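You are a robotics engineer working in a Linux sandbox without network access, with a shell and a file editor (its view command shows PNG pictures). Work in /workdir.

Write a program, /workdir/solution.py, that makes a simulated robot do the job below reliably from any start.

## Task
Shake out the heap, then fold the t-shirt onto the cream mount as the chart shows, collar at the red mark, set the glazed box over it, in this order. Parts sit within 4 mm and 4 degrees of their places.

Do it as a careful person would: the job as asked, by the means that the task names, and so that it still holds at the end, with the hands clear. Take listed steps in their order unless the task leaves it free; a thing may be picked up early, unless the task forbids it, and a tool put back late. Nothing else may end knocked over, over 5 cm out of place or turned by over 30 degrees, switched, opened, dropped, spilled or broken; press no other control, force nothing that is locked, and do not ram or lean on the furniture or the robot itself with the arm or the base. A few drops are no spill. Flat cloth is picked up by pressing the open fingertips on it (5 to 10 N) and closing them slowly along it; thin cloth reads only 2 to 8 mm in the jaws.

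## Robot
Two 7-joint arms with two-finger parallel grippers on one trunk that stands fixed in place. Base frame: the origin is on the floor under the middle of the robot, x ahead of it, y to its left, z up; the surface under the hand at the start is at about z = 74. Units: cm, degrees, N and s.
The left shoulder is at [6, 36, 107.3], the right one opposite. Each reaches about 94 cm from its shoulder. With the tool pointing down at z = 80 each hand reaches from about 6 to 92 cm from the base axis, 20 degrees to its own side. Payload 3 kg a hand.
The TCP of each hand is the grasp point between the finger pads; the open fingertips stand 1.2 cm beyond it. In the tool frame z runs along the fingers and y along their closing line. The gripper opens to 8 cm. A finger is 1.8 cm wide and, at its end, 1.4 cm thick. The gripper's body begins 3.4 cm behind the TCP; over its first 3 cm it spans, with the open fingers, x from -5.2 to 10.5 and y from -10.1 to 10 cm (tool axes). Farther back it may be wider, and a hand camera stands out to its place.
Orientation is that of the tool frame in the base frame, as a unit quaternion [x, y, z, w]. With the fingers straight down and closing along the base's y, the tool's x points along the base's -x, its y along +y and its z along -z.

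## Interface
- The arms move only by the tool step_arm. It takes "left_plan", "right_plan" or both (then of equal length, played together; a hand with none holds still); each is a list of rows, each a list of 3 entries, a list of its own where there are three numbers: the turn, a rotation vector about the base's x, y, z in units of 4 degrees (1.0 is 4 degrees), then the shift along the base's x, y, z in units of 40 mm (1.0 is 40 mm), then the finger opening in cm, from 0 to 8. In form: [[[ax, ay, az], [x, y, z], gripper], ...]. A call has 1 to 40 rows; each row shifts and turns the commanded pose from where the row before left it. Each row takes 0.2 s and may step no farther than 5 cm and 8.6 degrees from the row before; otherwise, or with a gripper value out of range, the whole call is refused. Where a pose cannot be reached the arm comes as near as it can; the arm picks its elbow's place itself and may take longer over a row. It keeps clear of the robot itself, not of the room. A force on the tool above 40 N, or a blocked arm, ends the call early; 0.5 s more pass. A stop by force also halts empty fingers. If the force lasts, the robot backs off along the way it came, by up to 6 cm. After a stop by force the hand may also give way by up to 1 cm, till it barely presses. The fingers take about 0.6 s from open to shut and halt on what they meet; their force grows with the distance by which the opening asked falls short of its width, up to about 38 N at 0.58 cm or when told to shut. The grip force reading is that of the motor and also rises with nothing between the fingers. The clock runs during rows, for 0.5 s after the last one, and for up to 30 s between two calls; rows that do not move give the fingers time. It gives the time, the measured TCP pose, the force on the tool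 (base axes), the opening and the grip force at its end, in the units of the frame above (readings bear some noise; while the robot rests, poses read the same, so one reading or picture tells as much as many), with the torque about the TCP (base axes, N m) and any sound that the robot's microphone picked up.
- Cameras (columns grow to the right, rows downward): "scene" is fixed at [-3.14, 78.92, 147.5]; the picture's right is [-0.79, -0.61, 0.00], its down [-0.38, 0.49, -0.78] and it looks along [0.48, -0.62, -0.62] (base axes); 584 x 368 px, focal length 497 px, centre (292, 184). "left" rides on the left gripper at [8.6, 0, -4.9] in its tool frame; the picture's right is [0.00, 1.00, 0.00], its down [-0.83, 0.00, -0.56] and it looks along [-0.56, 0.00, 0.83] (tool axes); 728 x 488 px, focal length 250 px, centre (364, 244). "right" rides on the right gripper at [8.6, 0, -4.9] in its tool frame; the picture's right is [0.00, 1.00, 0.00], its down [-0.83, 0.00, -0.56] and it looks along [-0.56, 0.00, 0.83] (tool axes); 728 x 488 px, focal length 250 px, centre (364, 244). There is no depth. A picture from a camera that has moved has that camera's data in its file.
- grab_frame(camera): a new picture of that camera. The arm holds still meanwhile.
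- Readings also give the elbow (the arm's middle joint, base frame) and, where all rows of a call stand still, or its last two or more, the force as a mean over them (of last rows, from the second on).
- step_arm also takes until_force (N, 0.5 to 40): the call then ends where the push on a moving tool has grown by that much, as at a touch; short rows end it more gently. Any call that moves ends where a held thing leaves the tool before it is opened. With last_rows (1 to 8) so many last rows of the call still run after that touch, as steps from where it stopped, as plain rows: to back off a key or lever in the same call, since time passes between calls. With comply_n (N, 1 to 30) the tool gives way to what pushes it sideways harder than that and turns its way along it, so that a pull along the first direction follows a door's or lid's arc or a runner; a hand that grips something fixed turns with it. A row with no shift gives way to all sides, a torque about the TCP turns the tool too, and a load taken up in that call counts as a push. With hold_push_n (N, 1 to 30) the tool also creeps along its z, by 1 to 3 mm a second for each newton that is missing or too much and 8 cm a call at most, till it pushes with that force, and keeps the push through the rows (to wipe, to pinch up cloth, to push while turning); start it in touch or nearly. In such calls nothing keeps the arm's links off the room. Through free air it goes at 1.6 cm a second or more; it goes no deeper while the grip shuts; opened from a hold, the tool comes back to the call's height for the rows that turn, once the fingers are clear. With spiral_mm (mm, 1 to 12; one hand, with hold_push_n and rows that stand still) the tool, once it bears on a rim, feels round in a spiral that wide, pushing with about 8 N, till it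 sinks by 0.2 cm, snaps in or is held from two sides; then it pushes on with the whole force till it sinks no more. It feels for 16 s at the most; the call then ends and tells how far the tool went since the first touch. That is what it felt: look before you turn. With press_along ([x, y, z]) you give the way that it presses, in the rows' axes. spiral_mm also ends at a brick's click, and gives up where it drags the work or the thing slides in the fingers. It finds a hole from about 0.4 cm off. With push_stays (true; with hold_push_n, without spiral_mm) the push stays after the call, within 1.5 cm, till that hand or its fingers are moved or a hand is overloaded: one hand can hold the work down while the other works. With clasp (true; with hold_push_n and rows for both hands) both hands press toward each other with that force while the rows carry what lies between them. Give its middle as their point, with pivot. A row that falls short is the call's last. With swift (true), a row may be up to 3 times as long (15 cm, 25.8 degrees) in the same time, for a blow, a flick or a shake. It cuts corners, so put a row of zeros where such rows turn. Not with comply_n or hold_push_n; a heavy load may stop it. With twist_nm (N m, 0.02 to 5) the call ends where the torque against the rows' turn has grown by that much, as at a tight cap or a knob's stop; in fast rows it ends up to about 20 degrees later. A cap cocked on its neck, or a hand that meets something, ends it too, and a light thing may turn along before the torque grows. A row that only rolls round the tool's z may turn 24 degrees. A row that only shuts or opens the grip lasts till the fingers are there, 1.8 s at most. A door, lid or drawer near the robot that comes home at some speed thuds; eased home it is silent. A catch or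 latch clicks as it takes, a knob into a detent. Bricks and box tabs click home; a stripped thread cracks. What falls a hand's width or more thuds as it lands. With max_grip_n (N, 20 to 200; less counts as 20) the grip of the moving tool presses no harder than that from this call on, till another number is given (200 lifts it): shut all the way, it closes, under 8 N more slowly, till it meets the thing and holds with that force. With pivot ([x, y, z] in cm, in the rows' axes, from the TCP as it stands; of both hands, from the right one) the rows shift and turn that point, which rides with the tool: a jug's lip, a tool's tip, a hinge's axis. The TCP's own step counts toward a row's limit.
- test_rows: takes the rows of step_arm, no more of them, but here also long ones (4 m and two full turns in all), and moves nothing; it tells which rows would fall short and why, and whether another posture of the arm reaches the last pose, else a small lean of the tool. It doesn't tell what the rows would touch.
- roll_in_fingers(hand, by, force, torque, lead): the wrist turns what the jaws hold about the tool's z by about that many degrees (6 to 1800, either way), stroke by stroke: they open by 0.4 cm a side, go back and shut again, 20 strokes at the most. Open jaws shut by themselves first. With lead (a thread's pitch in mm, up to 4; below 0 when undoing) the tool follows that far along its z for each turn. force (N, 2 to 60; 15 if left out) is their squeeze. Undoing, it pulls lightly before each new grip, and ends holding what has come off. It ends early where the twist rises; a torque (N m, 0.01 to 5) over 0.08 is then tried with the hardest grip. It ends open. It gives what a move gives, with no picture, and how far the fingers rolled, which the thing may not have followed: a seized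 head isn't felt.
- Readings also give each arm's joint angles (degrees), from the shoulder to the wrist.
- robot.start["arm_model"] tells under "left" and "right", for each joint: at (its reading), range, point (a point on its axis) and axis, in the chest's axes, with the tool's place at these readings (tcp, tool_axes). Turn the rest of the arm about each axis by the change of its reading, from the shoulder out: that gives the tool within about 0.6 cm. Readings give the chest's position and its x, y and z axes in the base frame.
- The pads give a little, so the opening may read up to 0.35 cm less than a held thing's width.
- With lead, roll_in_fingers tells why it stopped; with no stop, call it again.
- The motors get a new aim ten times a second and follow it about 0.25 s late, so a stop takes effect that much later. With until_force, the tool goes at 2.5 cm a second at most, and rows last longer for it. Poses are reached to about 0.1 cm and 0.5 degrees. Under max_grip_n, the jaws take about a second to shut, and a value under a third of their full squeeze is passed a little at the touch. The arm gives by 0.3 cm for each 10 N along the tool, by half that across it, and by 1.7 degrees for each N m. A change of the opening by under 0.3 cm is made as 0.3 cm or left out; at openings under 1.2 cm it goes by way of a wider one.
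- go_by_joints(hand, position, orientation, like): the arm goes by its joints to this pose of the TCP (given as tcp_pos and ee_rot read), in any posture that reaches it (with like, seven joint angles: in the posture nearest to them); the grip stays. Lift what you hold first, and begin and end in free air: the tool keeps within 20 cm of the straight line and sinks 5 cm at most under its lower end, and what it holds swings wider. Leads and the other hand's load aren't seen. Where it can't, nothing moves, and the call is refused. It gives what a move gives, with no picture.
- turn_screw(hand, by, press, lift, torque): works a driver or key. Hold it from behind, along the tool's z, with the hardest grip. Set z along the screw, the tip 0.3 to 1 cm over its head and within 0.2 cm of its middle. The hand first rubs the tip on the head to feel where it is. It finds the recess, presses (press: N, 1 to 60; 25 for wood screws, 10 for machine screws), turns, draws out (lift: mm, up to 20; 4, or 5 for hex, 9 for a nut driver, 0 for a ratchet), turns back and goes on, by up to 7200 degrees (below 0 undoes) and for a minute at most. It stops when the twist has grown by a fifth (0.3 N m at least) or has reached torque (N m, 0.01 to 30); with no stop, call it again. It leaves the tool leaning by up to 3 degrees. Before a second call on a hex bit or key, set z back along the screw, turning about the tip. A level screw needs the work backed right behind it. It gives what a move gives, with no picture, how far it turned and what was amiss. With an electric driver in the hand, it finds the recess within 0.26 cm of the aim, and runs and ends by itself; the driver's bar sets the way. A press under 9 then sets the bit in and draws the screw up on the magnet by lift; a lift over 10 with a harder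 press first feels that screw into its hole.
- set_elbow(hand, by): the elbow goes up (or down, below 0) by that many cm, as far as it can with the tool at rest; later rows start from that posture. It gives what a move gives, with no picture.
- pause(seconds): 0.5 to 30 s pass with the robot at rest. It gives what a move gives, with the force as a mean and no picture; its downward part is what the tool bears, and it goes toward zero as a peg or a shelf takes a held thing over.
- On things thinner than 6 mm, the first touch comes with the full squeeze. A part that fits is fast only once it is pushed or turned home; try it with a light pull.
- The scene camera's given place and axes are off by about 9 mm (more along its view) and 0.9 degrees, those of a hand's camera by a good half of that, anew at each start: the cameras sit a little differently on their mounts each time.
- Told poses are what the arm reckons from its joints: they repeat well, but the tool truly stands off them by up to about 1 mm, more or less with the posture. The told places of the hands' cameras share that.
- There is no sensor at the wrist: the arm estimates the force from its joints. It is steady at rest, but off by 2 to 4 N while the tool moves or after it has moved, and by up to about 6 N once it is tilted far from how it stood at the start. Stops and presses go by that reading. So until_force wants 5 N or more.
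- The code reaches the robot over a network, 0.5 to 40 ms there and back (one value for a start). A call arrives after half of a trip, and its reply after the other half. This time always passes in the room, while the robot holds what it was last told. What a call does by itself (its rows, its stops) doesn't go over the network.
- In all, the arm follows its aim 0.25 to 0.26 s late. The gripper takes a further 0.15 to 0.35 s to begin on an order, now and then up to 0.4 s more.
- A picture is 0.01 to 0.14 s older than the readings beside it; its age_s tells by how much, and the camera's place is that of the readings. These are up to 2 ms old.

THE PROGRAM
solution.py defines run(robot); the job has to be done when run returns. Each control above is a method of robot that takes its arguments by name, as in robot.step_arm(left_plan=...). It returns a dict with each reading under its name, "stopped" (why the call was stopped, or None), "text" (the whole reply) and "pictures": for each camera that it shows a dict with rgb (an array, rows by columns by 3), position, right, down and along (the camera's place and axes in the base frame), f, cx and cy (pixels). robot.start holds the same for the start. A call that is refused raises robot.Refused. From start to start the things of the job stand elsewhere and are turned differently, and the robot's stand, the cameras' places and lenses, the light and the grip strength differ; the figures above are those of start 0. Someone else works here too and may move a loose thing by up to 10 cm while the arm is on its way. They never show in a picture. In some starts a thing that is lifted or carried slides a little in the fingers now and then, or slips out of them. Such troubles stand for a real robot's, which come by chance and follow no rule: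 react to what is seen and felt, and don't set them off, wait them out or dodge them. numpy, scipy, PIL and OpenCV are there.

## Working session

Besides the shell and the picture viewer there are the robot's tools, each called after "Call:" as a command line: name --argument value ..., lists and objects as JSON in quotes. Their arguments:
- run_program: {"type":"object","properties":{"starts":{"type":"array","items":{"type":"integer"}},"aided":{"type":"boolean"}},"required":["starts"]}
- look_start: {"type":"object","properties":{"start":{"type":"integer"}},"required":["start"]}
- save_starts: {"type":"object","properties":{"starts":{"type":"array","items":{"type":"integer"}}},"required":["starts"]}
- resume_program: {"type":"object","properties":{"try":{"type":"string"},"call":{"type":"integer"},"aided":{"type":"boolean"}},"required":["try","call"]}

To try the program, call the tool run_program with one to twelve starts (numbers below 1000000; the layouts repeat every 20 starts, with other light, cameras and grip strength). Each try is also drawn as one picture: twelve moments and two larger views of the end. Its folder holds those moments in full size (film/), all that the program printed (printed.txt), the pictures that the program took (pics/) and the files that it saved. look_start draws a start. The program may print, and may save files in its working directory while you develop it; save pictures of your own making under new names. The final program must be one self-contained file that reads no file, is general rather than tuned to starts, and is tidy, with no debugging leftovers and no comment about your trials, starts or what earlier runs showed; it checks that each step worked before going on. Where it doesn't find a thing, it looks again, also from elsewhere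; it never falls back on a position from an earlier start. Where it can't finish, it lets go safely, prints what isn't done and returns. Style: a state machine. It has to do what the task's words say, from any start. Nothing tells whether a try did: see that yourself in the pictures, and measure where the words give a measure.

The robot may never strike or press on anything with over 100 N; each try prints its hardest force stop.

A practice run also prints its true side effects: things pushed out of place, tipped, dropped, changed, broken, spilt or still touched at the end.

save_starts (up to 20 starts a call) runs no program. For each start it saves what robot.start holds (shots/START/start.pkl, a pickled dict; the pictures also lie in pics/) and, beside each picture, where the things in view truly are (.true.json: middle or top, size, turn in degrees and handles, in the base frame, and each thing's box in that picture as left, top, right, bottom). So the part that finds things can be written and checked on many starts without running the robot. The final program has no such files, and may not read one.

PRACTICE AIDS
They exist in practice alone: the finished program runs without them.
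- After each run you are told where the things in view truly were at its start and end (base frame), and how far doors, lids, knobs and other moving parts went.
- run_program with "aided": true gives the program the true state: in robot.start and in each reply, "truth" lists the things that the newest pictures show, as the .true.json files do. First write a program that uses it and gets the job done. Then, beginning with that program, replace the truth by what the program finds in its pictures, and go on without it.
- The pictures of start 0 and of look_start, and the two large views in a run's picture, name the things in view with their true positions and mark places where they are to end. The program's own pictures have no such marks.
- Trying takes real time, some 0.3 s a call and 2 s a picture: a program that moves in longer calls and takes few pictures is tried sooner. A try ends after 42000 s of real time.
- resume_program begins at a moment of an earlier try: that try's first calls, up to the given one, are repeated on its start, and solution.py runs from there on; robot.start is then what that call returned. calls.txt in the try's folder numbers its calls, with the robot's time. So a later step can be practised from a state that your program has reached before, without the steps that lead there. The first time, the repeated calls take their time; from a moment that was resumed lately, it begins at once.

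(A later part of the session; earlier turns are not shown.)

```bash
cd /workdir; cat src/a_base.py src/b_see.py
```

```text
"""Shake out a t-shirt, fold it onto the mount of a box frame and set the glazed box over it.

Units are cm, degrees, N and s, in the base frame. The shirt is spread face down on the table, with
its collar toward the robot. Its sides are folded in, and its upper half is turned over onto the
lower one, which leaves it face up as the chart shows. Then it is drawn onto the mount.
"""
import math
from contextlib import suppress
from dataclasses import dataclass, replace
from itertools import permutations, product

import cv2
import numpy as np
from scipy.ndimage import binary_dilation, binary_fill_holes, distance_transform_edt, map_coordinates
from scipy.optimize import least_squares
from scipy.spatial.transform import Rotation as Rot
from scipy.stats import theilslopes

HANDS = ("left", "right")
SIDE = {"left": 1, "right": -1}
OTHER = {"left": "right", "right": "left"}
SHOULDER = {hand: np.array([6.0, 36.0 * side, 107.3]) for hand, side in SIDE.items()}
UP = np.array([0.0, 0.0, 1.0])

TABLE = 74.0
BACK_TOP = TABLE + 0.9
MOUNT_TOP = TABLE + 1.5
MOUNT_SIZE = (22.0, 19.0)
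BOX_SIZE = (24.8, 21.8)
BOX_HEIGHT = 7.0
BOX_WALL = 1.2


class Trouble(Exception):
    """A step did not work."""


# ---------------------------------------------------------------- geometry

def about(axis, angle):
    return Rot.from_rotvec(np.asarray(axis, float) / np.linalg.norm(axis) * angle, degrees=True)


def tool(yaw=0.0, pitch=0.0, roll=0.0):
    """Fingers down, camera toward the robot. Pitch swings the tips to -x, roll to +y; then yaw."""
    return Rot.from_euler("ZXY", [yaw, roll, pitch], degrees=True) * Rot.from_quat([0, 1, 0, 0])


def heading(angle):
    return np.array([math.cos(math.radians(angle)), math.sin(math.radians(angle))])


def angle_of(v):
    return math.degrees(math.atan2(v[1], v[0]))


def wrap(angle, period=360.0, near=0.0):
    return (angle - near + period / 2) % period - period / 2 + near


def norm(v):
    return np.linalg.norm(v, axis=-1)


def at(xy, z):
    xy = np.asarray(xy, float)[..., :2]
    return np.concatenate([xy, np.full(xy.shape[:-1] + (1,), z)], axis=-1)


@dataclass
class Rect:
    """A level rectangle whose first side runs along yaw."""
    centre: np.ndarray
    yaw: float
    size: tuple
    z: float

    @property
    def axes(self):
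        return np.array([heading(self.yaw), heading(self.yaw + 90)])

    def world(self, local):
        return self.centre + np.asarray(local, float) @ self.axes

    def local(self, points):
        return (np.asarray(points, float)[..., :2] - self.centre) @ self.axes.T

    def border(self, count):
        """Points along the four sides and their outward normals, in the rectangle's own axes."""
        half, along = np.array(self.size) / 2, np.linspace(-0.88, 0.88, count)[:, None]
        normals = np.array([[1.0, 0], [0, 1], [-1, 0], [0, -1]])
        return np.vstack([(n + along * n[::-1]) * half for n in normals]), np.repeat(normals, count, axis=0)


# ---------------------------------------------------------------- pictures

WOOD_TINT = np.array([1.25, 1.05, 0.76])


class View:
    """A hand camera's picture. Fix is the camera's offset and turn from where it is told to be; gains undo its colour cast."""

    def __init__(self, picture, fix, gains=1.0):
        self.picture = picture
        self.rgb = (cv2.GaussianBlur(picture["rgb"].astype(np.float32), (0, 0), 0.8) + 4.0) * np.float32(gains)
        self.f, self.middle = picture["f"], np.array([picture["cx"], picture["cy"]]) - 0.5
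        self.correct(fix)

    def correct(self, fix):
        told = np.array([self.picture[k] for k in ("right", "down", "along")]).T
        self.position = self.picture["position"] + told @ fix[:3]
        self.axes = told @ Rot.from_rotvec(fix[3:], degrees=True).as_matrix()

    def project(self, points):
        local = (points - self.position) @ self.axes
        return self.f * local[..., :2] / np.maximum(local[..., 2:], 1e-3) + self.middle

    def ground(self, pixels, z):
        rays = at((pixels - self.middle) / self.f, 1.0) @ self.axes.T
        return (self.position + rays * ((z - self.position[2]) / rays[..., 2])[..., None])[..., :2]

    def sample(self, points):
        """Colours seen at a 2-d array of points, and whether each is in the picture."""
        pixels = self.project(points).astype(np.float32)
        inside = ((pixels > 1) & (pixels < np.array(self.rgb.shape[1::-1]) - 2)).all(axis=-1)
        return cv2.remap(self.rgb, pixels, None, cv2.INTER_LINEAR, borderMode=cv2.BORDER_REPLICATE), inside


class Grid:
    """A map of the table seen from above: rows run along x, columns along y."""

    def __init__(self, cell):
        self.cell, self.origin = cell, np.array([5.0, -45.0])
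        self.points = self.world(np.moveaxis(np.indices((int(95 / cell), int(155 / cell))), 0, -1))

    def world(self, cells):
        return self.origin + self.cell * np.asarray(cells, float)

    def outline(self, mask):
        contour = max(cv2.findContours(mask.astype(np.uint8), cv2.RETR_EXTERNAL, cv2.CHAIN_APPROX_NONE)[0], key=len)
        return self.world(contour[:, 0, ::-1])


COARSE, FINE = Grid(0.5), Grid(0.2)


def search_rect(view, size, z, bands):
    """The level rectangle that best matches bands of (from, to, weight), measured outward from its edge."""
    colours, inside = view.sample(at(COARSE.points, z))
    blue = np.log(colours[..., 2])
    blue = np.where(inside, blue, np.median(blue[inside])).astype(np.float32)
    reach = int((norm(np.array(size)) / 2 + 4) / COARSE.cell)
    offsets = (np.moveaxis(np.indices((2 * reach + 1,) * 2), 0, -1) - reach) * COARSE.cell
    best_score, best = -np.inf, None
    for yaw in range(-90, 90, 4):
        rect = Rect(np.zeros(2), yaw, size, z)
        outward = np.abs(rect.local(offsets)) - np.array(size) / 2
        halves = []
        for axis in (0, 1):
            masks = [(outward[..., axis] >= a) & (outward[..., axis] < b) & (outward[..., 1 - axis] < 0) for a, b, _ in bands]
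            kernel = sum(weight * mask / mask.sum() for mask, (_, _, weight) in zip(masks, bands))
            halves.append(cv2.filter2D(blue, -1, kernel.astype(np.float32)))
        score = np.minimum(*halves) + 0.3 * np.maximum(*halves)
        cell = np.unravel_index(score.argmax(), score.shape)
        if score[cell] > best_score:
            best_score, best = score[cell], replace(rect, centre=COARSE.world(cell))
    return best


def edge_points(view, rect, reach, count=24):
    """Where bright turns dark across the rectangle's border: pixels, with the outward normal of their side."""
    spots, normals = rect.border(count)
    steps = np.arange(-reach - 0.25, reach + 0.25, 0.03)
    colours, inside = view.sample(at(rect.world(spots[:, None] + steps[:, None] * normals[:, None]), rect.z))
    blue = colours[..., 2]
    fall = blue[:, :-12] - blue[:, 12:]
    peak, rows = fall.argmax(axis=1), np.arange(len(spots))
    near = np.abs(np.arange(fall.shape[1]) - peak[:, None]) < 12
    weights = np.maximum(fall - 0.6 * fall[rows, peak][:, None], 1e-6) * near
    offsets = (weights * steps[6:-6]).sum(axis=1) / weights.sum(axis=1)
    good = inside.all(axis=1) & (fall[rows, peak] > 0.1 * blue[rows, peak])
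    return view.project(at(rect.world(spots + offsets[:, None] * normals), rect.z))[good], normals[good]


def edge_errors(view, rect, pixels, normals):
    local = rect.local(view.ground(pixels, rect.z))
    return (local * normals).sum(axis=1) - np.abs(normals) @ np.array(rect.size) / 2


def fit_rect(view, rect, sides=3):
    """The rectangle moved onto its edges in the picture; None where fewer of its sides show."""
    for reach in (1.2, 0.6, 0.4):
        pixels, normals = edge_points(view, rect, reach)
        if len(pixels) < 14:
            return None

        def errors(p):
            return np.append(edge_errors(view, replace(rect, centre=p[:2], yaw=p[2]), pixels, normals) - p[3], p[3])

        fit = least_squares(errors, [*rect.centre, rect.yaw, 0.0], loss="cauchy", f_scale=0.12)
        rect = replace(rect, centre=fit.x[:2], yaw=fit.x[2])
    close = normals[np.abs(fit.fun[:-1]) < 0.2]
    shown = np.array([(close @ n > 0.5).sum() >= 8 for n in ([1, 0], [0, 1], [-1, 0], [0, -1])])
    return rect if shown.sum() >= sides and shown[::2].any() and shown[1::2].any() and abs(fit.x[3]) < 0.7 else None


def find_mount(view):
    return fit_rect(view, search_rect(view, MOUNT_SIZE, MOUNT_TOP, [(-2, 0, 0.5), (0, 1.5, -1), (2.2, 3.5, 0.5)]))


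def find_box(view, foot=TABLE):
    return fit_rect(view, search_rect(view, BOX_SIZE, foot + BOX_HEIGHT, [(-2.6, -1.6, -0.5), (-1.2, 0, 1), (0.4, 1.5, -0.5)]))


def fit_camera(views, rect, finder, along):
    """The camera's fix, and the rectangle, that make several views of it agree; None if they don't.

    The search begins with the camera shifted along its view by the given distance.
    """
    p = np.array([0, 0, along, 0, 0, 0, *rect.centre, rect.yaw, 0.0])
    for view in views:
        view.correct(p[:6])

    def errors(p, scale):
        fitted, parts = replace(rect, centre=p[6:8], yaw=p[8]), []
        for view in views:
            view.correct(p[:6])
        for view, edge in edges:
            parts.append(edge_errors(view, fitted, *edge) - p[9] * (view.position[2] - rect.z) / 30)
        parts = np.concatenate(parts)
        return np.concatenate([np.sign(parts) * scale * np.sqrt(np.log1p((parts / scale) ** 2)), 0.1 * p[:6], p[9:]])

    for scales in ((1.0, 0.2), (0.2, 0.05)):
        found = [(view, fit_rect(view, rect, sides=4) or finder(view)) for view in views]
        edges = [(view, edge_points(view, replace(r, yaw=wrap(r.yaw, 180, rect.yaw)), 0.4)) for view, r in found if r]
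        if len(edges) < 3:
            return None
        for scale in scales:
            p = least_squares(errors, p, args=(scale,)).x
        misfit, rect = np.median(np.abs(errors(p, 1.0))), replace(rect, centre=p[6:8], yaw=p[8])
    return (p[:6], rect) if misfit < 0.06 and np.abs(p[:6]).max() < 3.2 else None


def rim_heights(views, box):
    """The heights of the rim's four corners, from views taken from different places."""
    edges = [edge_points(view, box, 0.9) for view in views]

    def errors(p):
        rect, parts = replace(box, centre=p[:2], yaw=p[2]), []
        for view, (pixels, normals) in zip(views, edges):
            z = p[3] + rect.local(view.ground(pixels, p[3])) @ p[4:6]
            parts.append(edge_errors(view, replace(rect, z=z), pixels, normals) - p[6])
        return np.concatenate(parts)

    p = least_squares(errors, [*box.centre, box.yaw, box.z, 0, 0, 0], loss="cauchy", f_scale=0.08).x
    corners = np.array([[1, 1], [1, -1], [-1, 1], [-1, -1]]) * np.array(box.size) / 2
    return replace(box, centre=p[:2], yaw=p[2]), p[3] + corners @ p[4:6]


def colour_gains(views, rect):
    """The gains that give the table round this rectangle the tint of wood."""
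    outward = (np.abs(rect.local(COARSE.points)) - np.array(rect.size) / 2).max(axis=-1)
    ring = (outward > 4) & (outward < 9)
    colours = np.vstack([colours[inside & ring] for colours, inside in (view.sample(at(COARSE.points, TABLE)) for view in views)])
    tints = colours / np.cbrt(colours.prod(axis=1, keepdims=True))
    tint = np.median(tints, axis=0)
    for _ in range(5):
        tint = np.median(tints[np.argsort(norm(tints - tint))[:len(tints) // 3]], axis=0)
    return WOOD_TINT / tint


def wood_mask(view):
    """The bare table top on the coarse grid; cloth lying on it counts too."""
    colours, inside = view.sample(at(COARSE.points, TABLE))
    warm = colours[..., 0] / colours[..., 2] > 0.86 * WOOD_TINT[0] / WOOD_TINT[2]
    mask = (inside & warm & (colours[..., 1] > 30)).astype(np.uint8)
    return cv2.morphologyEx(mask, cv2.MORPH_OPEN, np.ones((3, 3), np.uint8)) > 0


def largest(mask):
    count, labels, stats, _ = cv2.connectedComponentsWithStats(mask.astype(np.uint8), connectivity=4)
    return labels == 1 + stats[1:, cv2.CC_STAT_AREA].argmax() if count > 1 else mask


def table_edges(views):
    """The x of the table's front edge, the y of its right end and the x of its back edge."""
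    top = largest(sum(wood_mask(view).astype(int) for view in views) >= 2)
    xs, ys = COARSE.points[:, 0, 0], COARSE.points[0, :, 1]
    front = np.median(xs[top.argmax(axis=0)][top.sum(axis=0) > 20])
    right = np.median(ys[top.argmax(axis=1)][top.sum(axis=1) > 20])
    corner = (ys > right + 2) & (ys < right + 16)
    return front, right, np.percentile(xs[::-1][top[::-1].argmax(axis=0)][corner], 70)


def free_depth(view, front, y_low, y_high):
    """The x at which the first thing stands behind the free strip of table between two y."""
    xs, ys = COARSE.points[:, 0, 0], COARSE.points[0, :, 1]
    taken = ~wood_mask(view)[:, (ys > y_low) & (ys < y_high)]
    taken[xs < front + 28] = False
    return np.percentile(xs[taken.argmax(axis=0)], 20) - COARSE.cell / 2
```

```bash
cd /workdir; cat src/c_cloth.py src/d_move.py
```

```text
# ---------------------------------------------------------------- the shirt in pictures

SHIRT_HALF_WIDTH = 12.3
SHIRT_TOP = ((0, 33.1), (4.2, 34.1), (12.3, 30.1))  # neck, collar and shoulder: across from the middle, up from the hem
FOLDED_SIZE = (18.0, 15.0)


def cloth_masks(view, z):
    """The shirt, the star on its front and the bare wood, on the fine grid, and the cells that the picture covers."""
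    colours, inside = view.sample(at(FINE.points, z))
    red, green, blue = np.moveaxis(np.log(colours), -1, 0)
    yellow = 2 * green - red - blue
    wood = inside & (red - blue > 0.3) & (yellow < 0.33)
    cloth = inside & (yellow > np.median(yellow[wood]) + 0.22) & (red - blue > 0.7)
    cloth = cv2.morphologyEx(cloth.astype(np.uint8), cv2.MORPH_OPEN, np.ones((3, 3), np.uint8))
    beside = cv2.morphologyEx(cloth, cv2.MORPH_CLOSE, np.ones((31, 31), np.uint8)) > 0
    star = inside & beside & (blue - red > 0.28) & (colours[..., 2] > 45)
    return cv2.morphologyEx(cloth | star, cv2.MORPH_CLOSE, np.ones((3, 3), np.uint8)) > 0, star, wood, inside


class Shape:
    """The shirt as it is seen from above, in front of a given x."""

    def __init__(self, view, z, far):
        cloth, star, _, inside = cloth_masks(view, z)
        self.z, self.mask = z, binary_fill_holes(largest(cloth & (FINE.points[..., 0] < far)))
        self.area, self.star = (self.mask.sum() * FINE.cell ** 2, (star & self.mask).sum() * FINE.cell ** 2)
        self.whole = self.area > 60 and inside[binary_dilation(self.mask, iterations=3)].all()
        if self.area > 0:
            self.points, self.outline = FINE.points[self.mask], FINE.outline(self.mask)
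            self.centre = self.points.mean(axis=0)

    def corner(self, direction, near=None, radius=4.0):
        """The outline's farthest point in a direction, and the way in which the cloth points there."""
        points = self.outline if near is None else self.outline[norm(self.outline - near) < radius]
        if not len(points):
            raise Trouble("a corner of the shirt is not where it was laid")
        reach = points @ heading(direction)
        tip = points[reach.argmax()]
        tip = points[(reach > reach.max() - 0.25) & (norm(points - tip) < 2)].mean(axis=0)
        return tip, angle_of(tip - self.points[norm(self.points - tip) < 5].mean(axis=0))

    def matches(self, view, point):
        """Whether a close view shows the cloth round a point as this shape has it."""
        cloth, _, wood, _ = cloth_masks(view, self.z)
        near = (cloth | wood) & (norm(FINE.points - point) < 5)
        return (cloth != self.mask)[near].sum() <= 0.2 * near.sum()

    def hem(self):
        """The corners and the outward direction of a near edge that is straight, as long as the hem and has square sides."""
        ring = self.outline
        bends = cv2.approxPolyDP(ring.astype(np.float32), 0.45, True)[:, 0]
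        bends = [int(norm(ring - bend).argmin()) for bend in bends]
        best_error, best = 1.0, None
        for first, last in permutations(bends, 2):
            a, b = ring[first], ring[last]
            width = norm(b - a)
            if abs(width - 2 * SHIRT_HALF_WIDTH) > 3.2:
                continue
            frame = Rect((a + b) / 2, angle_of(b - a), (width, 0), TABLE)
            local = frame.local(np.roll(ring, -first, axis=0))
            inward = np.sign(frame.local(self.centre)[1])
            if abs(wrap(frame.yaw + 90 * inward)) > 50:
                continue
            edge, rest = np.split(local * [1, inward], [(last - first) % len(ring)])
            sides = [part[:np.argmax(norm(part - part[0]) > 5.5) + 1] for part in (rest, rest[::-1])]
            slants = [angle_of((side[-1] - side[len(side) // 4]) * [sign, 1]) - 90 for side, sign in zip(sides, (1, -1))]
            error = max(np.abs(edge[:, 1]).max() / 1.6, np.abs(slants).max() / 30, abs(sum(slants)) / 42)
            error += abs(width - 2 * SHIRT_HALF_WIDTH) / 12
            if error < best_error:
                best_error, best = error, (a, b, frame.yaw - 90 * inward)
        if not best:
            return None
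        a, b, outward = best
        diagonals = [outward + wrap(angle_of(p - q) - outward) / 2 for p, q in ((a, b), (b, a))]
        return [self.corner(d, p)[0] for p, d in zip((a, b), diagonals)], outward

    def distance(self, points):
        """How far points lie outside the outline; below zero inside."""
        if not hasattr(self, "field"):
            self.field = FINE.cell * (distance_transform_edt(~self.mask) - distance_transform_edt(self.mask))
        return map_coordinates(self.field, ((points - FINE.origin) / FINE.cell).T, order=1, mode="nearest")

    def extent(self, frame, axis, low, high):
        """The least and the greatest place of the cloth along one of the frame's axes, within a band of the other."""
        local = frame.local(self.points)
        band = local[(local[:, 1 - axis] >= low) & (local[:, 1 - axis] <= high), axis]
        return (band.min(), band.max()) if len(band) else (np.nan, np.nan)


def fit_shirt(shape, folds, front):
    """Fits the outline of a shirt whose collar is toward the robot, without its sleeves; folds are side: distance.

    Returns its frame (origin at the middle of the hem, first axis toward the collar), by how much
    it falls short in length, and the misfit of the top, of the sides and of the hem.
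    """
    halves = {side: folds.get(side, SHIRT_HALF_WIDTH) for side in (1, -1)}
    across = np.arange(1.0 - min(halves[-1], 11), min(halves[1], 11) - 0.9, 0.5)
    top = np.column_stack([np.interp(np.abs(across), *zip(*SHIRT_TOP)), across])
    hem = np.column_stack([np.zeros_like(across), across])
    sides = np.array([(v, side * half) for side, half in halves.items() for v in np.arange(4, 28 if side in folds else 15, 0.5)])
    weights = np.where(np.abs(sides[:, 1]) < SHIRT_HALF_WIDTH, 0.4, 1.0)

    def parts(p):
        frame = Rect(p[:2], p[2], (0, 0), TABLE)
        points = frame.world(top - [p[3], 0])
        points[:, 0] = np.maximum(points[:, 0], front - 1)  # what hangs over the table's edge looks shorter
        on_top = shape.distance(points)
        on_top = np.where(points[:, 0] > front - 1, on_top, np.maximum(on_top, 0))
        return on_top, shape.distance(frame.world(sides)), shape.distance(frame.world(hem))

    def errors(p):
        on_top, on_sides, on_hem = parts(p)
        return np.concatenate([0.6 * on_top, weights * on_sides, 0.6 * on_hem, [0.1 * p[3]]])

    p = [*(shape.centre + [17, (halves[1] - halves[-1]) * 0.65]), 180.0, 0.0]
    for scale in (2.0, 0.5):
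        p = least_squares(errors, p, loss="soft_l1", f_scale=scale, x_scale=[1, 1, 4, 1]).x
    return Rect(p[:2], p[2], (0, 0), TABLE), p[3], [np.percentile(np.abs(part), 85) for part in parts(p)]


def fit_packet(shape, yaw, z):
    """The rectangle that a folded shirt fills, and by how much the cloth sticks out of it."""
    rect = Rect(shape.centre, yaw, (0, 0), z)
    for _ in range(3):
        half = np.ptp(rect.local(shape.points), axis=0) / 2
        along, across = np.linspace(-0.7, 0.6, 14) * half[0], np.linspace(-0.7, 0.7, 14) * half[1]
        sides = np.array([shape.extent(rect, 1, v - 0.3, v + 0.3) for v in along])
        ends = np.array([shape.extent(rect, 0, u - 0.3, u + 0.3) for u in across])
        low = np.array([np.nanmedian(ends[:, 0]), np.nanmedian(sides[:, 0])])
        high = np.array([np.nanpercentile(ends[:, 1], 75), np.nanmedian(sides[:, 1])])
        slope = theilslopes(np.nan_to_num(sides.mean(axis=1)), along)[0]
        rect = Rect(rect.world((low + high) / 2), rect.yaw + math.degrees(slope), tuple(high - low), z)
    return rect, (np.abs(rect.local(shape.outline)) - np.array(rect.size) / 2).max()


# ---------------------------------------------------------------- motion

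def pose(xy, z, yaw, pitch=0.0, roll=0.0):
    return np.array([xy[0], xy[1], z, yaw, pitch, roll], float)


def moved(start, x=0.0, y=0.0, z=0.0):
    return start + [x, y, z, 0, 0, 0]


def camera_over(xy, z, yaw=0.0, pitch=22.0):
    """The pose that puts a hand's camera at this place, with the fingers out of its view of what is below."""
    return pose(xy, z, yaw, pitch) - np.append(tool(yaw, pitch).apply([8.6, 0, -4.9]), [0, 0, 0])


def wrist(hand, where):
    """Where the wrist is, from the shoulder, when the hand has this pose."""
    return where[:3] - tool(*where[3:]).apply([0, 0, 20.7]) - SHOULDER[hand]


def within_reach(hand, wish):
    """The pose, drawn in where the arm would be stretched, or put forward where it would be cramped."""
    out = wrist(hand, wish)
    if norm(out) < 36:
        return moved(wish, x=math.sqrt(36 ** 2 - norm(out[1:]) ** 2) - out[0])
    return moved(wish, *(out[:2] * min(0.0, math.sqrt(76 ** 2 - out[2] ** 2) / norm(out[:2]) - 1)))


class Arms:
    """Queues rows for both hands and plays them. A pose is x, y, z, yaw, pitch and roll."""

    def __init__(self, robot):
        self.robot, self.reading = robot, robot.start
        self.sent_gap = {hand: min(8.0, self.read(hand, "finger_gap")) for hand in HANDS}
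        self.forget()

    def read(self, hand, name):
        return self.reading[f"{hand}_{name}"]

    def measured(self, hand):
        yaw, roll, pitch = (Rot.from_quat(self.read(hand, "ee_rot")) * tool().inv()).as_euler("ZXY", degrees=True)
        return np.array([*self.read(hand, "tcp_pos"), wrap(yaw, near=-60 * SIDE[hand]), pitch, roll])

    def elbow_out(self, hand):
        """How far the elbow stands outward of the upright plane through shoulder and wrist."""
        across = heading(angle_of(wrist(hand, self.measured(hand))) + 90 * SIDE[hand])
        return (self.read(hand, "elbow") - SHOULDER[hand])[:2] @ across

    def forget(self):
        """Drops the queued rows and goes on from where the hands are."""
        self.pose, self.gap = {hand: self.measured(hand) for hand in HANDS}, dict(self.sent_gap)
        self.rows, self.used = [(self.pose, self.gap)], set()

    def row(self, poses, gap=None):
        self.pose = {**self.pose, **poses}
        self.gap = {hand: float(gap) if gap is not None and hand in poses else self.gap[hand] for hand in HANDS}
        self.rows.append((self.pose, self.gap))
        self.used |= set(poses)
        return self

    def line(self, poses, gap=None, step=7.0, turn=16.0):
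        starts = self.pose
        changes = {hand: poses[hand] - starts[hand] for hand in poses}
        rows = max(math.ceil(max(norm(c[:3]) / step, norm(c[3:]) / turn, 0.5)) for c in changes.values())
        for share in np.arange(1, rows + 1) / rows:
            self.row({hand: starts[hand] + share * changes[hand] for hand in poses}, gap)
        return self

    def shift(self, hands, gap=None, step=7.0, **by):
        return self.line({hand: moved(self.pose[hand], **by) for hand in hands}, gap, step)

    def still(self, hands, gap=None, rows=1):
        for _ in range(rows):
            self.row({hand: self.pose[hand] for hand in hands}, gap)
        return self

    def plans(self, rows):
        """The steps from each of these rows to the next, in the units of step_arm."""
        def step(old, new):
            turn = (tool(*new[3:]) * tool(*old[3:]).inv()).as_rotvec(degrees=True)
            return (turn / 4).tolist(), ((new[:3] - old[:3]) / 4).tolist()

        return {f"{hand}_plan": [[*step(old[hand], new[hand]), gap[hand]] for (old, _), (new, gap) in zip(rows, rows[1:])]
                for hand in self.used}

    def reachable(self):
        """Whether the queued rows could be run; they are dropped."""
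        picks = np.linspace(0, len(self.rows) - 1, min(len(self.rows), 41)).round().astype(int)
        plans = self.plans([self.rows[pick] for pick in picks])
        self.forget()
        return "fall short" not in self.robot.test_rows(**plans)["text"]

    def play(self, **options):
        """Runs the queued rows; raises Trouble where they are stopped or the hands don't arrive."""
        goals = {hand: self.pose[hand] for hand in self.used}
        self.send(**options)
        if self.missed(goals):
            self.line(goals, step=3.0, turn=6.0).send()
            if self.missed(goals):
                raise Trouble("a hand did not reach its place")

    def missed(self, goals):
        return any(norm((self.pose[h] - goal)[:3]) > 1.2 or norm((self.pose[h] - goal)[3:]) > 5 for h, goal in goals.items())

    def send(self, **options):
        """Runs the queued rows; raises Trouble where they are stopped."""
        self.sent_gap = self.gap
        for plans in [self.plans(self.rows[first:first + 41]) for first in range(0, len(self.rows) - 1, 40)]:
            swift = any(norm(turn) > 2.14 or norm(shift) > 1.24 for plan in plans.values() for turn, shift, _ in plan)
            self.call(self.robot.step_arm, **plans, **options, **({"swift": True} if swift else {}))

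    def take_posture(self, hand, like):
        """Brings the arm's joints near to these angles, with the hand where it is or close by."""
        for offset in ((0, 0, 0), (0, 3 * SIDE[hand], 4), (-3, 0, 7)):
            where = moved(self.pose[hand], *offset)
            with suppress(Trouble):
                return self.call(self.robot.go_by_joints, hand=hand, position=where[:3].tolist(),
                                 orientation=tool(*where[3:]).as_quat().tolist(), like=like)

    def call(self, control, **arguments):
        try:
            self.reading = control(**arguments)
        except self.robot.Refused as refusal:
            raise Trouble(str(refusal)) from refusal
        finally:
            self.forget()
        if self.reading["stopped"]:
            raise Trouble(self.reading["stopped"])


@dataclass
class Bite:
    """A pinch of cloth: one finger presses on the spot, and the other starts outward of it."""
    spot: np.ndarray
    outward: float
    yaw: float  # of the two ways round for the hand, the one nearer to this is taken
    lean: float = 0.0
    opening: float = 4.0
    layers: int = 2
    floor: float = TABLE

    def pose(self, lift=0.0):
        """The open hand just above the cloth, rolled so that the outer finger reaches the lowest layer."""
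        yaw = wrap(self.outward - 90, 180, self.yaw)
        roll = -0.7 * self.layers * (heading(self.outward) @ heading(yaw + 90))
        xy = self.spot + self.opening / 2 * heading(self.outward)
        return pose(xy, self.floor + 1.7 + 0.15 * self.layers + lift, yaw, self.lean, roll)
```

```bash
cd /workdir; cat src/e_job.py src/g_box.py src/h_run.py
```

```text
# ---------------------------------------------------------------- the job

ELBOW_UP = [-7, -12, 0, 125, 0, 67, -7]  # joint angles, alike for both arms
ELBOW_OUT = [-50, 35, 72, 136, -50, 44, 59]
CARRY_PITCH = 10.0  # leaning the hand keeps the elbow from folding to its limit
GRIPPER_BODY = [(x, y, -3.4) for x, half in ((-5.2, 10), (3.5, 10), (10.5, 5)) for y in np.linspace(-half, half, 21)]
SHUT_DRAG = 1.65  # shutting fingers draw the whole shirt along by this much
LENGTHWISE = 0  # the shirt was laid with its collar toward the robot


def grip_height(pitch):
    """How far above the rim the TCP stays, so that the inner finger clears the glass."""
    return 0.15 + 0.8 * math.sin(math.radians(pitch))


class Job:
    """Each state is a method that does one step, checks it and returns the next state."""

    def __init__(self, robot):
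        self.robot, self.arms = robot, Arms(robot)
        self.fix, self.gains = {hand: np.zeros(6) for hand in HANDS}, {hand: 1.0 for hand in HANDS}
        self.tail = None  # the direction in which the shirt's lowest corner came to lie
        self.lifts = self.spreads = self.hem_tries = self.nudges = 0
        self.middle, self.box_in_hand = 0.0, False

    # ---- looking

    def view(self, hand):
        return View(self.robot.grab_frame(camera=hand)["pictures"][hand], self.fix[hand], self.gains[hand])

    def travel(self, poses, gap=None):
        """Queues a way to these poses that stays above what stands on the table."""
        arms, safe = self.arms, TABLE + 13
        low = [hand for hand in poses if arms.pose[hand][2] < safe - 1]
        if low:
            arms.line({hand: moved(arms.pose[hand], z=safe - arms.pose[hand][2]) for hand in low}, step=4.5)
        arms.line({hand: within_reach(hand, moved(p, z=max(0.0, safe - p[2]))) for hand, p in poses.items()}, gap)
        if any(p[2] < safe for p in poses.values()):
            arms.line(poses, step=4.5)
        return arms

    def untwist(self):
        """Takes an arm that has wound itself up back to its plain posture, high above the table."""
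        arms, high = self.arms, {hand: pose((54, 42 * side), TABLE + 37, 0) for hand, side in SIDE.items()}

        def wound():
            return [hand for hand in HANDS if np.abs(arms.read(hand, "joint angles")[2:5:2]).max() > 45 or arms.elbow_out(hand) < -4]

        if wound():
            self.travel(high).send()
        for hand in wound():
            arms.take_posture(hand, ELBOW_UP)

    def spread_elbows(self):
        """Brings both hands over the work place with the elbows swung outward, so that they can work close together."""
        self.travel(self.pair_at(self.front + 27, TABLE + 14, 32)).play()
        for hand in HANDS:
            if abs(self.arms.elbow_out(hand) - 17) > 3:
                self.arms.take_posture(hand, ELBOW_OUT)

    def look(self, hand, where, gap=8, **others):
        self.travel({hand: within_reach(hand, where), **others}, gap).still([hand]).send()
        return self.view(hand)

    def look_at(self, hand, xy, height, **others):
        """A picture from above a place; one that is far off is seen aslant."""
        ahead = max(0.0, xy[0] - 56)
        return self.look(hand, camera_over((xy[0] - ahead, xy[1]), TABLE + height, pitch=22 - ahead / 2), **others)

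    def find(self, hand, finder, near, height, name, **others):
        """Looks for a rectangle from above a place, then from round about it; returns it and the view."""
        for offset in ((0, 0), (4, 12), (4, -12), (-8, 0)):
            view = self.look_at(hand, np.add(near, offset), height, **others)
            rect = finder(view)
            if rect:
                return rect, view
        raise Trouble(f"the {name} is not to be seen")

    def calibrate(self, hand, finder, near, name):
        """Learns how the hand's camera sits from four views of a rectangle; returns that and the views."""
        rect, first = self.find(hand, finder, near, 44, name)
        views = [first] + [self.look(hand, camera_over(rect.centre + offset, rect.z + height, -SIDE[hand] * yaw))
                           for yaw, height, offset in ((170, 31, (2, -6)), (85, 25, (5, 0)), (0, 31, (-3, 7)))]
        found = next(filter(None, (fit_camera(views, rect, finder, along) for along in (0, 1.3, -1.3))), None)
        if not found:
            raise Trouble(f"the {hand} camera's views do not agree")
        self.fix[hand], rect = found
        self.gains[hand] = self.gains[hand] * colour_gains(views, rect)
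        return rect, [View(view.picture, self.fix[hand], self.gains[hand]) for view in views]

    def survey(self):
        starts = {"left": (45, 55), "right": (45, -8)}
        self.travel({hand: camera_over(xy, TABLE + 44) for hand, xy in starts.items()}, gap=8).play()
        self.mount, _ = self.calibrate("left", find_mount, starts["left"], "mount")
        self.box, views = self.calibrate("right", find_box, starts["right"], "box")
        self.front, self.right, self.back = table_edges(views)
        if not (self.front < self.mount.centre[0] - 8 and self.back > self.front + 55 and self.right < self.box.centre[1] - 6):
            raise Trouble("the table's edges are not to be seen")
        self.middle = max(self.right + 22.5, 0.0)
        self.bay = np.array([self.front + 30, self.right + 12])
        self.shirt_y = self.mount.centre[1] - 33
        return self.park_box

    # ---- the box

    def grip_wall(self, hand, box, facing, pitch=0.0):
        """Takes the rim in the middle of the wall that faces this way; returns the box as last seen."""
        arms = self.arms

        def grip(seen, lift, lean):
            normal = wrap(seen.yaw, 90, facing)
            depth = np.abs(seen.axes @ heading(normal)) @ seen.size / 2 - BOX_WALL / 2
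            return pose(seen.centre + depth * heading(normal), seen.z + grip_height(pitch) + lift, normal - 90, lean)

        box = fit_rect(self.look(hand, grip(box, 5, 28), gap=4), box, sides=2)
        if not box:
            raise Trouble("the box is no longer where it was seen")
        arms.line({hand: grip(box, 3, pitch)}).still([hand]).play()
        arms.line({hand: grip(box, 0, pitch)}, step=0.7).still([hand]).still([hand], gap=0).play()
        if abs(arms.read(hand, "finger_gap") - BOX_WALL) > 0.4:
            raise Trouble("the rim is not between the fingers")
        return box

    def slide_box(self, hand, box, route):
        """Slides the gripped box through (centre, turn from its first yaw) waypoints, tipped a little so it can't jam."""
        start, arm = self.arms.pose[hand], self.arms.pose[hand][:2] - box.centre
        here, tip = np.append(box.centre, 0.0), np.array([0, 0, 0.75, 0, 0, 2.0])
        self.arms.line({hand: start + tip}, step=0.4)
        for centre, turn in route:
            there = np.append(centre, turn)
            rows = math.ceil(max(norm((there - here)[:2]) / 2.5, abs(there[2] - here[2]) / 7, 0.5))
            for x, y, angle in np.linspace(here, there, rows + 1)[1:]:
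                xy = [x, y] + norm(arm) * heading(angle_of(arm) + angle)
                self.arms.row({hand: pose(xy, start[2], start[3] + angle, start[4]) + tip})
            here = there
        self.arms.still([hand]).line({hand: self.arms.pose[hand] - 0.85 * tip}, step=0.4).play()
        if self.arms.read(hand, "finger_gap") < 0.6:
            raise Trouble("the box slipped from the fingers")
        self.box = replace(box, centre=here[:2], yaw=box.yaw + here[2])

    def leave_box(self, hand):
        self.arms.still([hand], gap=3.5).shift([hand], z=5, step=2.5).play()

    def park_box(self):
        """Slides the box into the far right corner, long wall to the robot: that frees the table for the shirt."""
        corner = np.array([self.back - BOX_SIZE[1] / 2 - 2, self.bay[1]])
        box, view = self.find("right", find_box, self.box.centre, 38, "box")
        self.box, askew = box, wrap(90 - box.yaw, 180)
        if box.centre[0] > corner[0] - 2.5 and box.centre[1] < corner[1] + 5:
            view = self.look("right", camera_over((self.front + 22, self.middle - 5), TABLE + 42, pitch=10))
            self.far = free_depth(view, self.front, self.right + 3, self.middle + 28)
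            return self.sort_out
        if box.centre[0] > self.bay[0] + 4 or (norm(box.centre - self.bay) < 3 and abs(askew) < 10):
            box = self.grip_wall("right", box, 180)
            askew = wrap(askew, 90)
            self.slide_box("right", box, [((box.centre[0], corner[1]), askew), (corner, askew)])
        else:
            facing = wrap(box.yaw, 90, 100)
            box = self.grip_wall("right", box, facing)
            turn = wrap(askew, 180, 135 - facing)
            clear, square = (box.centre[0], min(box.centre[1], self.bay[1] + 3)), max(0, 90 - facing)
            route = [(clear, 0), (clear, square), (self.bay, square), (self.bay, turn)]
            self.slide_box("right", box, route + [(corner, turn)] if facing + turn > 135 else route)
        self.leave_box("right")
        return self.park_box

    def fetch_box(self):
        """Slides the box out of its corner to where the left hand can take its long wall."""
        self.untwist()
        box = self.box = self.find("right", find_box, self.box.centre, 38, "box")[0]
        if box.centre[0] > self.front + 26 and box.centre[1] < self.bay[1] + 12:
            facing = wrap(box.yaw, 90, 180 if box.centre[0] > self.bay[0] + 4 else 110)
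            box = self.grip_wall("right", box, facing)
            turn = 90 - facing
            route = [(self.bay, 0), (self.bay, turn), (self.bay + [-11, 3], turn), (self.bay + [-12, 14], turn)]
            self.slide_box("right", box, route)
            self.leave_box("right")
        return self.set_box

    def tilted(self, foot, z, yaw, angle):
        """The left hand's pose when the box stands on its right lower edge, whose middle is at foot."""
        rim = [0, BOX_SIZE[1] - BOX_WALL / 2, BOX_HEIGHT + grip_height(CARRY_PITCH)]
        offset = (about(UP, yaw) * about([1, 0, 0], angle)).apply(rim)
        return {"left": pose(foot + offset[:2], z + offset[2], yaw, CARRY_PITCH, angle)}

    def set_box(self):
        """The rim gives too little hold to carry the box level: it is tipped up, carried hanging and tipped down."""
        arms, steep = self.arms, 70
        self.travel({"right": pose((self.front + 20, self.right - 18), TABLE + 32, 20)}).play()
        mount = self.mount = self.find("left", find_mount, self.mount.centre, 31, "mount")[0]
        self.box, _ = self.find("left", find_box, self.box.centre, 38, "box")
        box = self.grip_wall("left", self.box, wrap(self.box.yaw, 180) + 90, CARRY_PITCH)
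        yaw = wrap(mount.yaw, 180)
        across = heading(yaw + 90)
        beside = mount.centre - 27 * across - 3 * heading(yaw)
        self.slide_box("left", box, [(beside, wrap(yaw - box.yaw, 180))])
        foot, seat = beside - across * BOX_SIZE[1] / 2, mount.centre - across * BOX_SIZE[1] / 2
        for angle in (1.5, 4, 8, *range(13, steep, 6), steep):
            arms.row(self.tilted(foot, TABLE - 0.15 * min(1, angle / 8), yaw, angle))
        arms.play()
        arms.line(self.tilted(foot, BACK_TOP + 1, yaw, steep), step=0.7)
        arms.line(self.tilted(seat + 0.3 * across, BACK_TOP + 1, yaw, steep), step=2.0).play()
        for angle in (*range(steep, 10, -4), 8, 6):
            height, inward = np.interp(angle, [25, 58, steep], [-0.2, 0, 0.7]), np.interp(angle, [10, 30], [0, 0.3])
            arms.row(self.tilted(seat + inward * across, BACK_TOP + height, yaw, angle))
        arms.play()
        self.seat_box(seat, yaw)
        return self.check_box

    def seat_box(self, seat, yaw):
        """Stirs the slightly tipped box in a shrinking spiral, so that it drops round the mount, and lowers it."""
        arms = self.arms
        for share in np.linspace(0, 1, 20):
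            arms.row(self.tilted(seat + (0.5 - 0.35 * share) * heading(-90 + 855 * share), BACK_TOP - 0.2, yaw, 6))
        for angle in (6, 4.5, 3, 2, 1, 0.4, 0.4):
            arms.row(self.tilted(seat, BACK_TOP - 0.2 * angle / 6, yaw, angle))
        arms.play()
        self.leave_box("left")
        self.box = Rect(seat + heading(yaw + 90) * BOX_SIZE[1] / 2, yaw, BOX_SIZE, BACK_TOP + BOX_HEIGHT)

    def check_box(self):
        views = [self.look("left", camera_over(self.box.centre + offset, self.box.z + 24)) for offset in ((-4, 8), (4, 0), (-4, -8))]
        self.box, heights = rim_heights(views, self.box)
        print("   seated?", self.box.centre.round(2), round(self.box.yaw, 2), heights.round(2))
        return None

    # ---- when a step has failed

    def release_all(self):
        """Puts down what the hands hold, over the table, and takes them up and apart."""
        arms = self.arms
        arms.forget()
        holding = [hand for hand in HANDS if arms.gap[hand] == 0 and arms.read(hand, "finger_gap") > 0.08]
        if holding and not self.box_in_hand:
            drop = min(arms.pose[hand][2] for hand in holding) - MOUNT_TOP - 2.5
            if drop > 3:
                shift = self.front + 12 - np.mean([arms.pose[hand][0] for hand in holding])
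                arms.shift([hand for hand in HANDS if arms.gap[hand] == 0], step=4.5, x=shift, z=-drop).send()
        arms.still(HANDS, gap=3.5)
        arms.line({hand: moved(p, z=max(0.0, TABLE + 14 - p[2])) for hand, p in arms.pose.items()}, step=3)
        arms.line({hand: moved(p, y=SIDE[hand] * np.clip(self.middle * SIDE[hand] + 20 - p[1] * SIDE[hand], 0, 25))
                   for hand, p in arms.pose.items()}).send()

    def recover(self, state):
        """The state from which to go on after this one has failed."""
        self.release_all()
        if state in (self.shake_out, self.spread, self.lay_by_hem, self.turn_over):
            self.spreads += 1
            return self.sort_out
        if state == self.fold_top:
            return self.fold_sides
        return state
```

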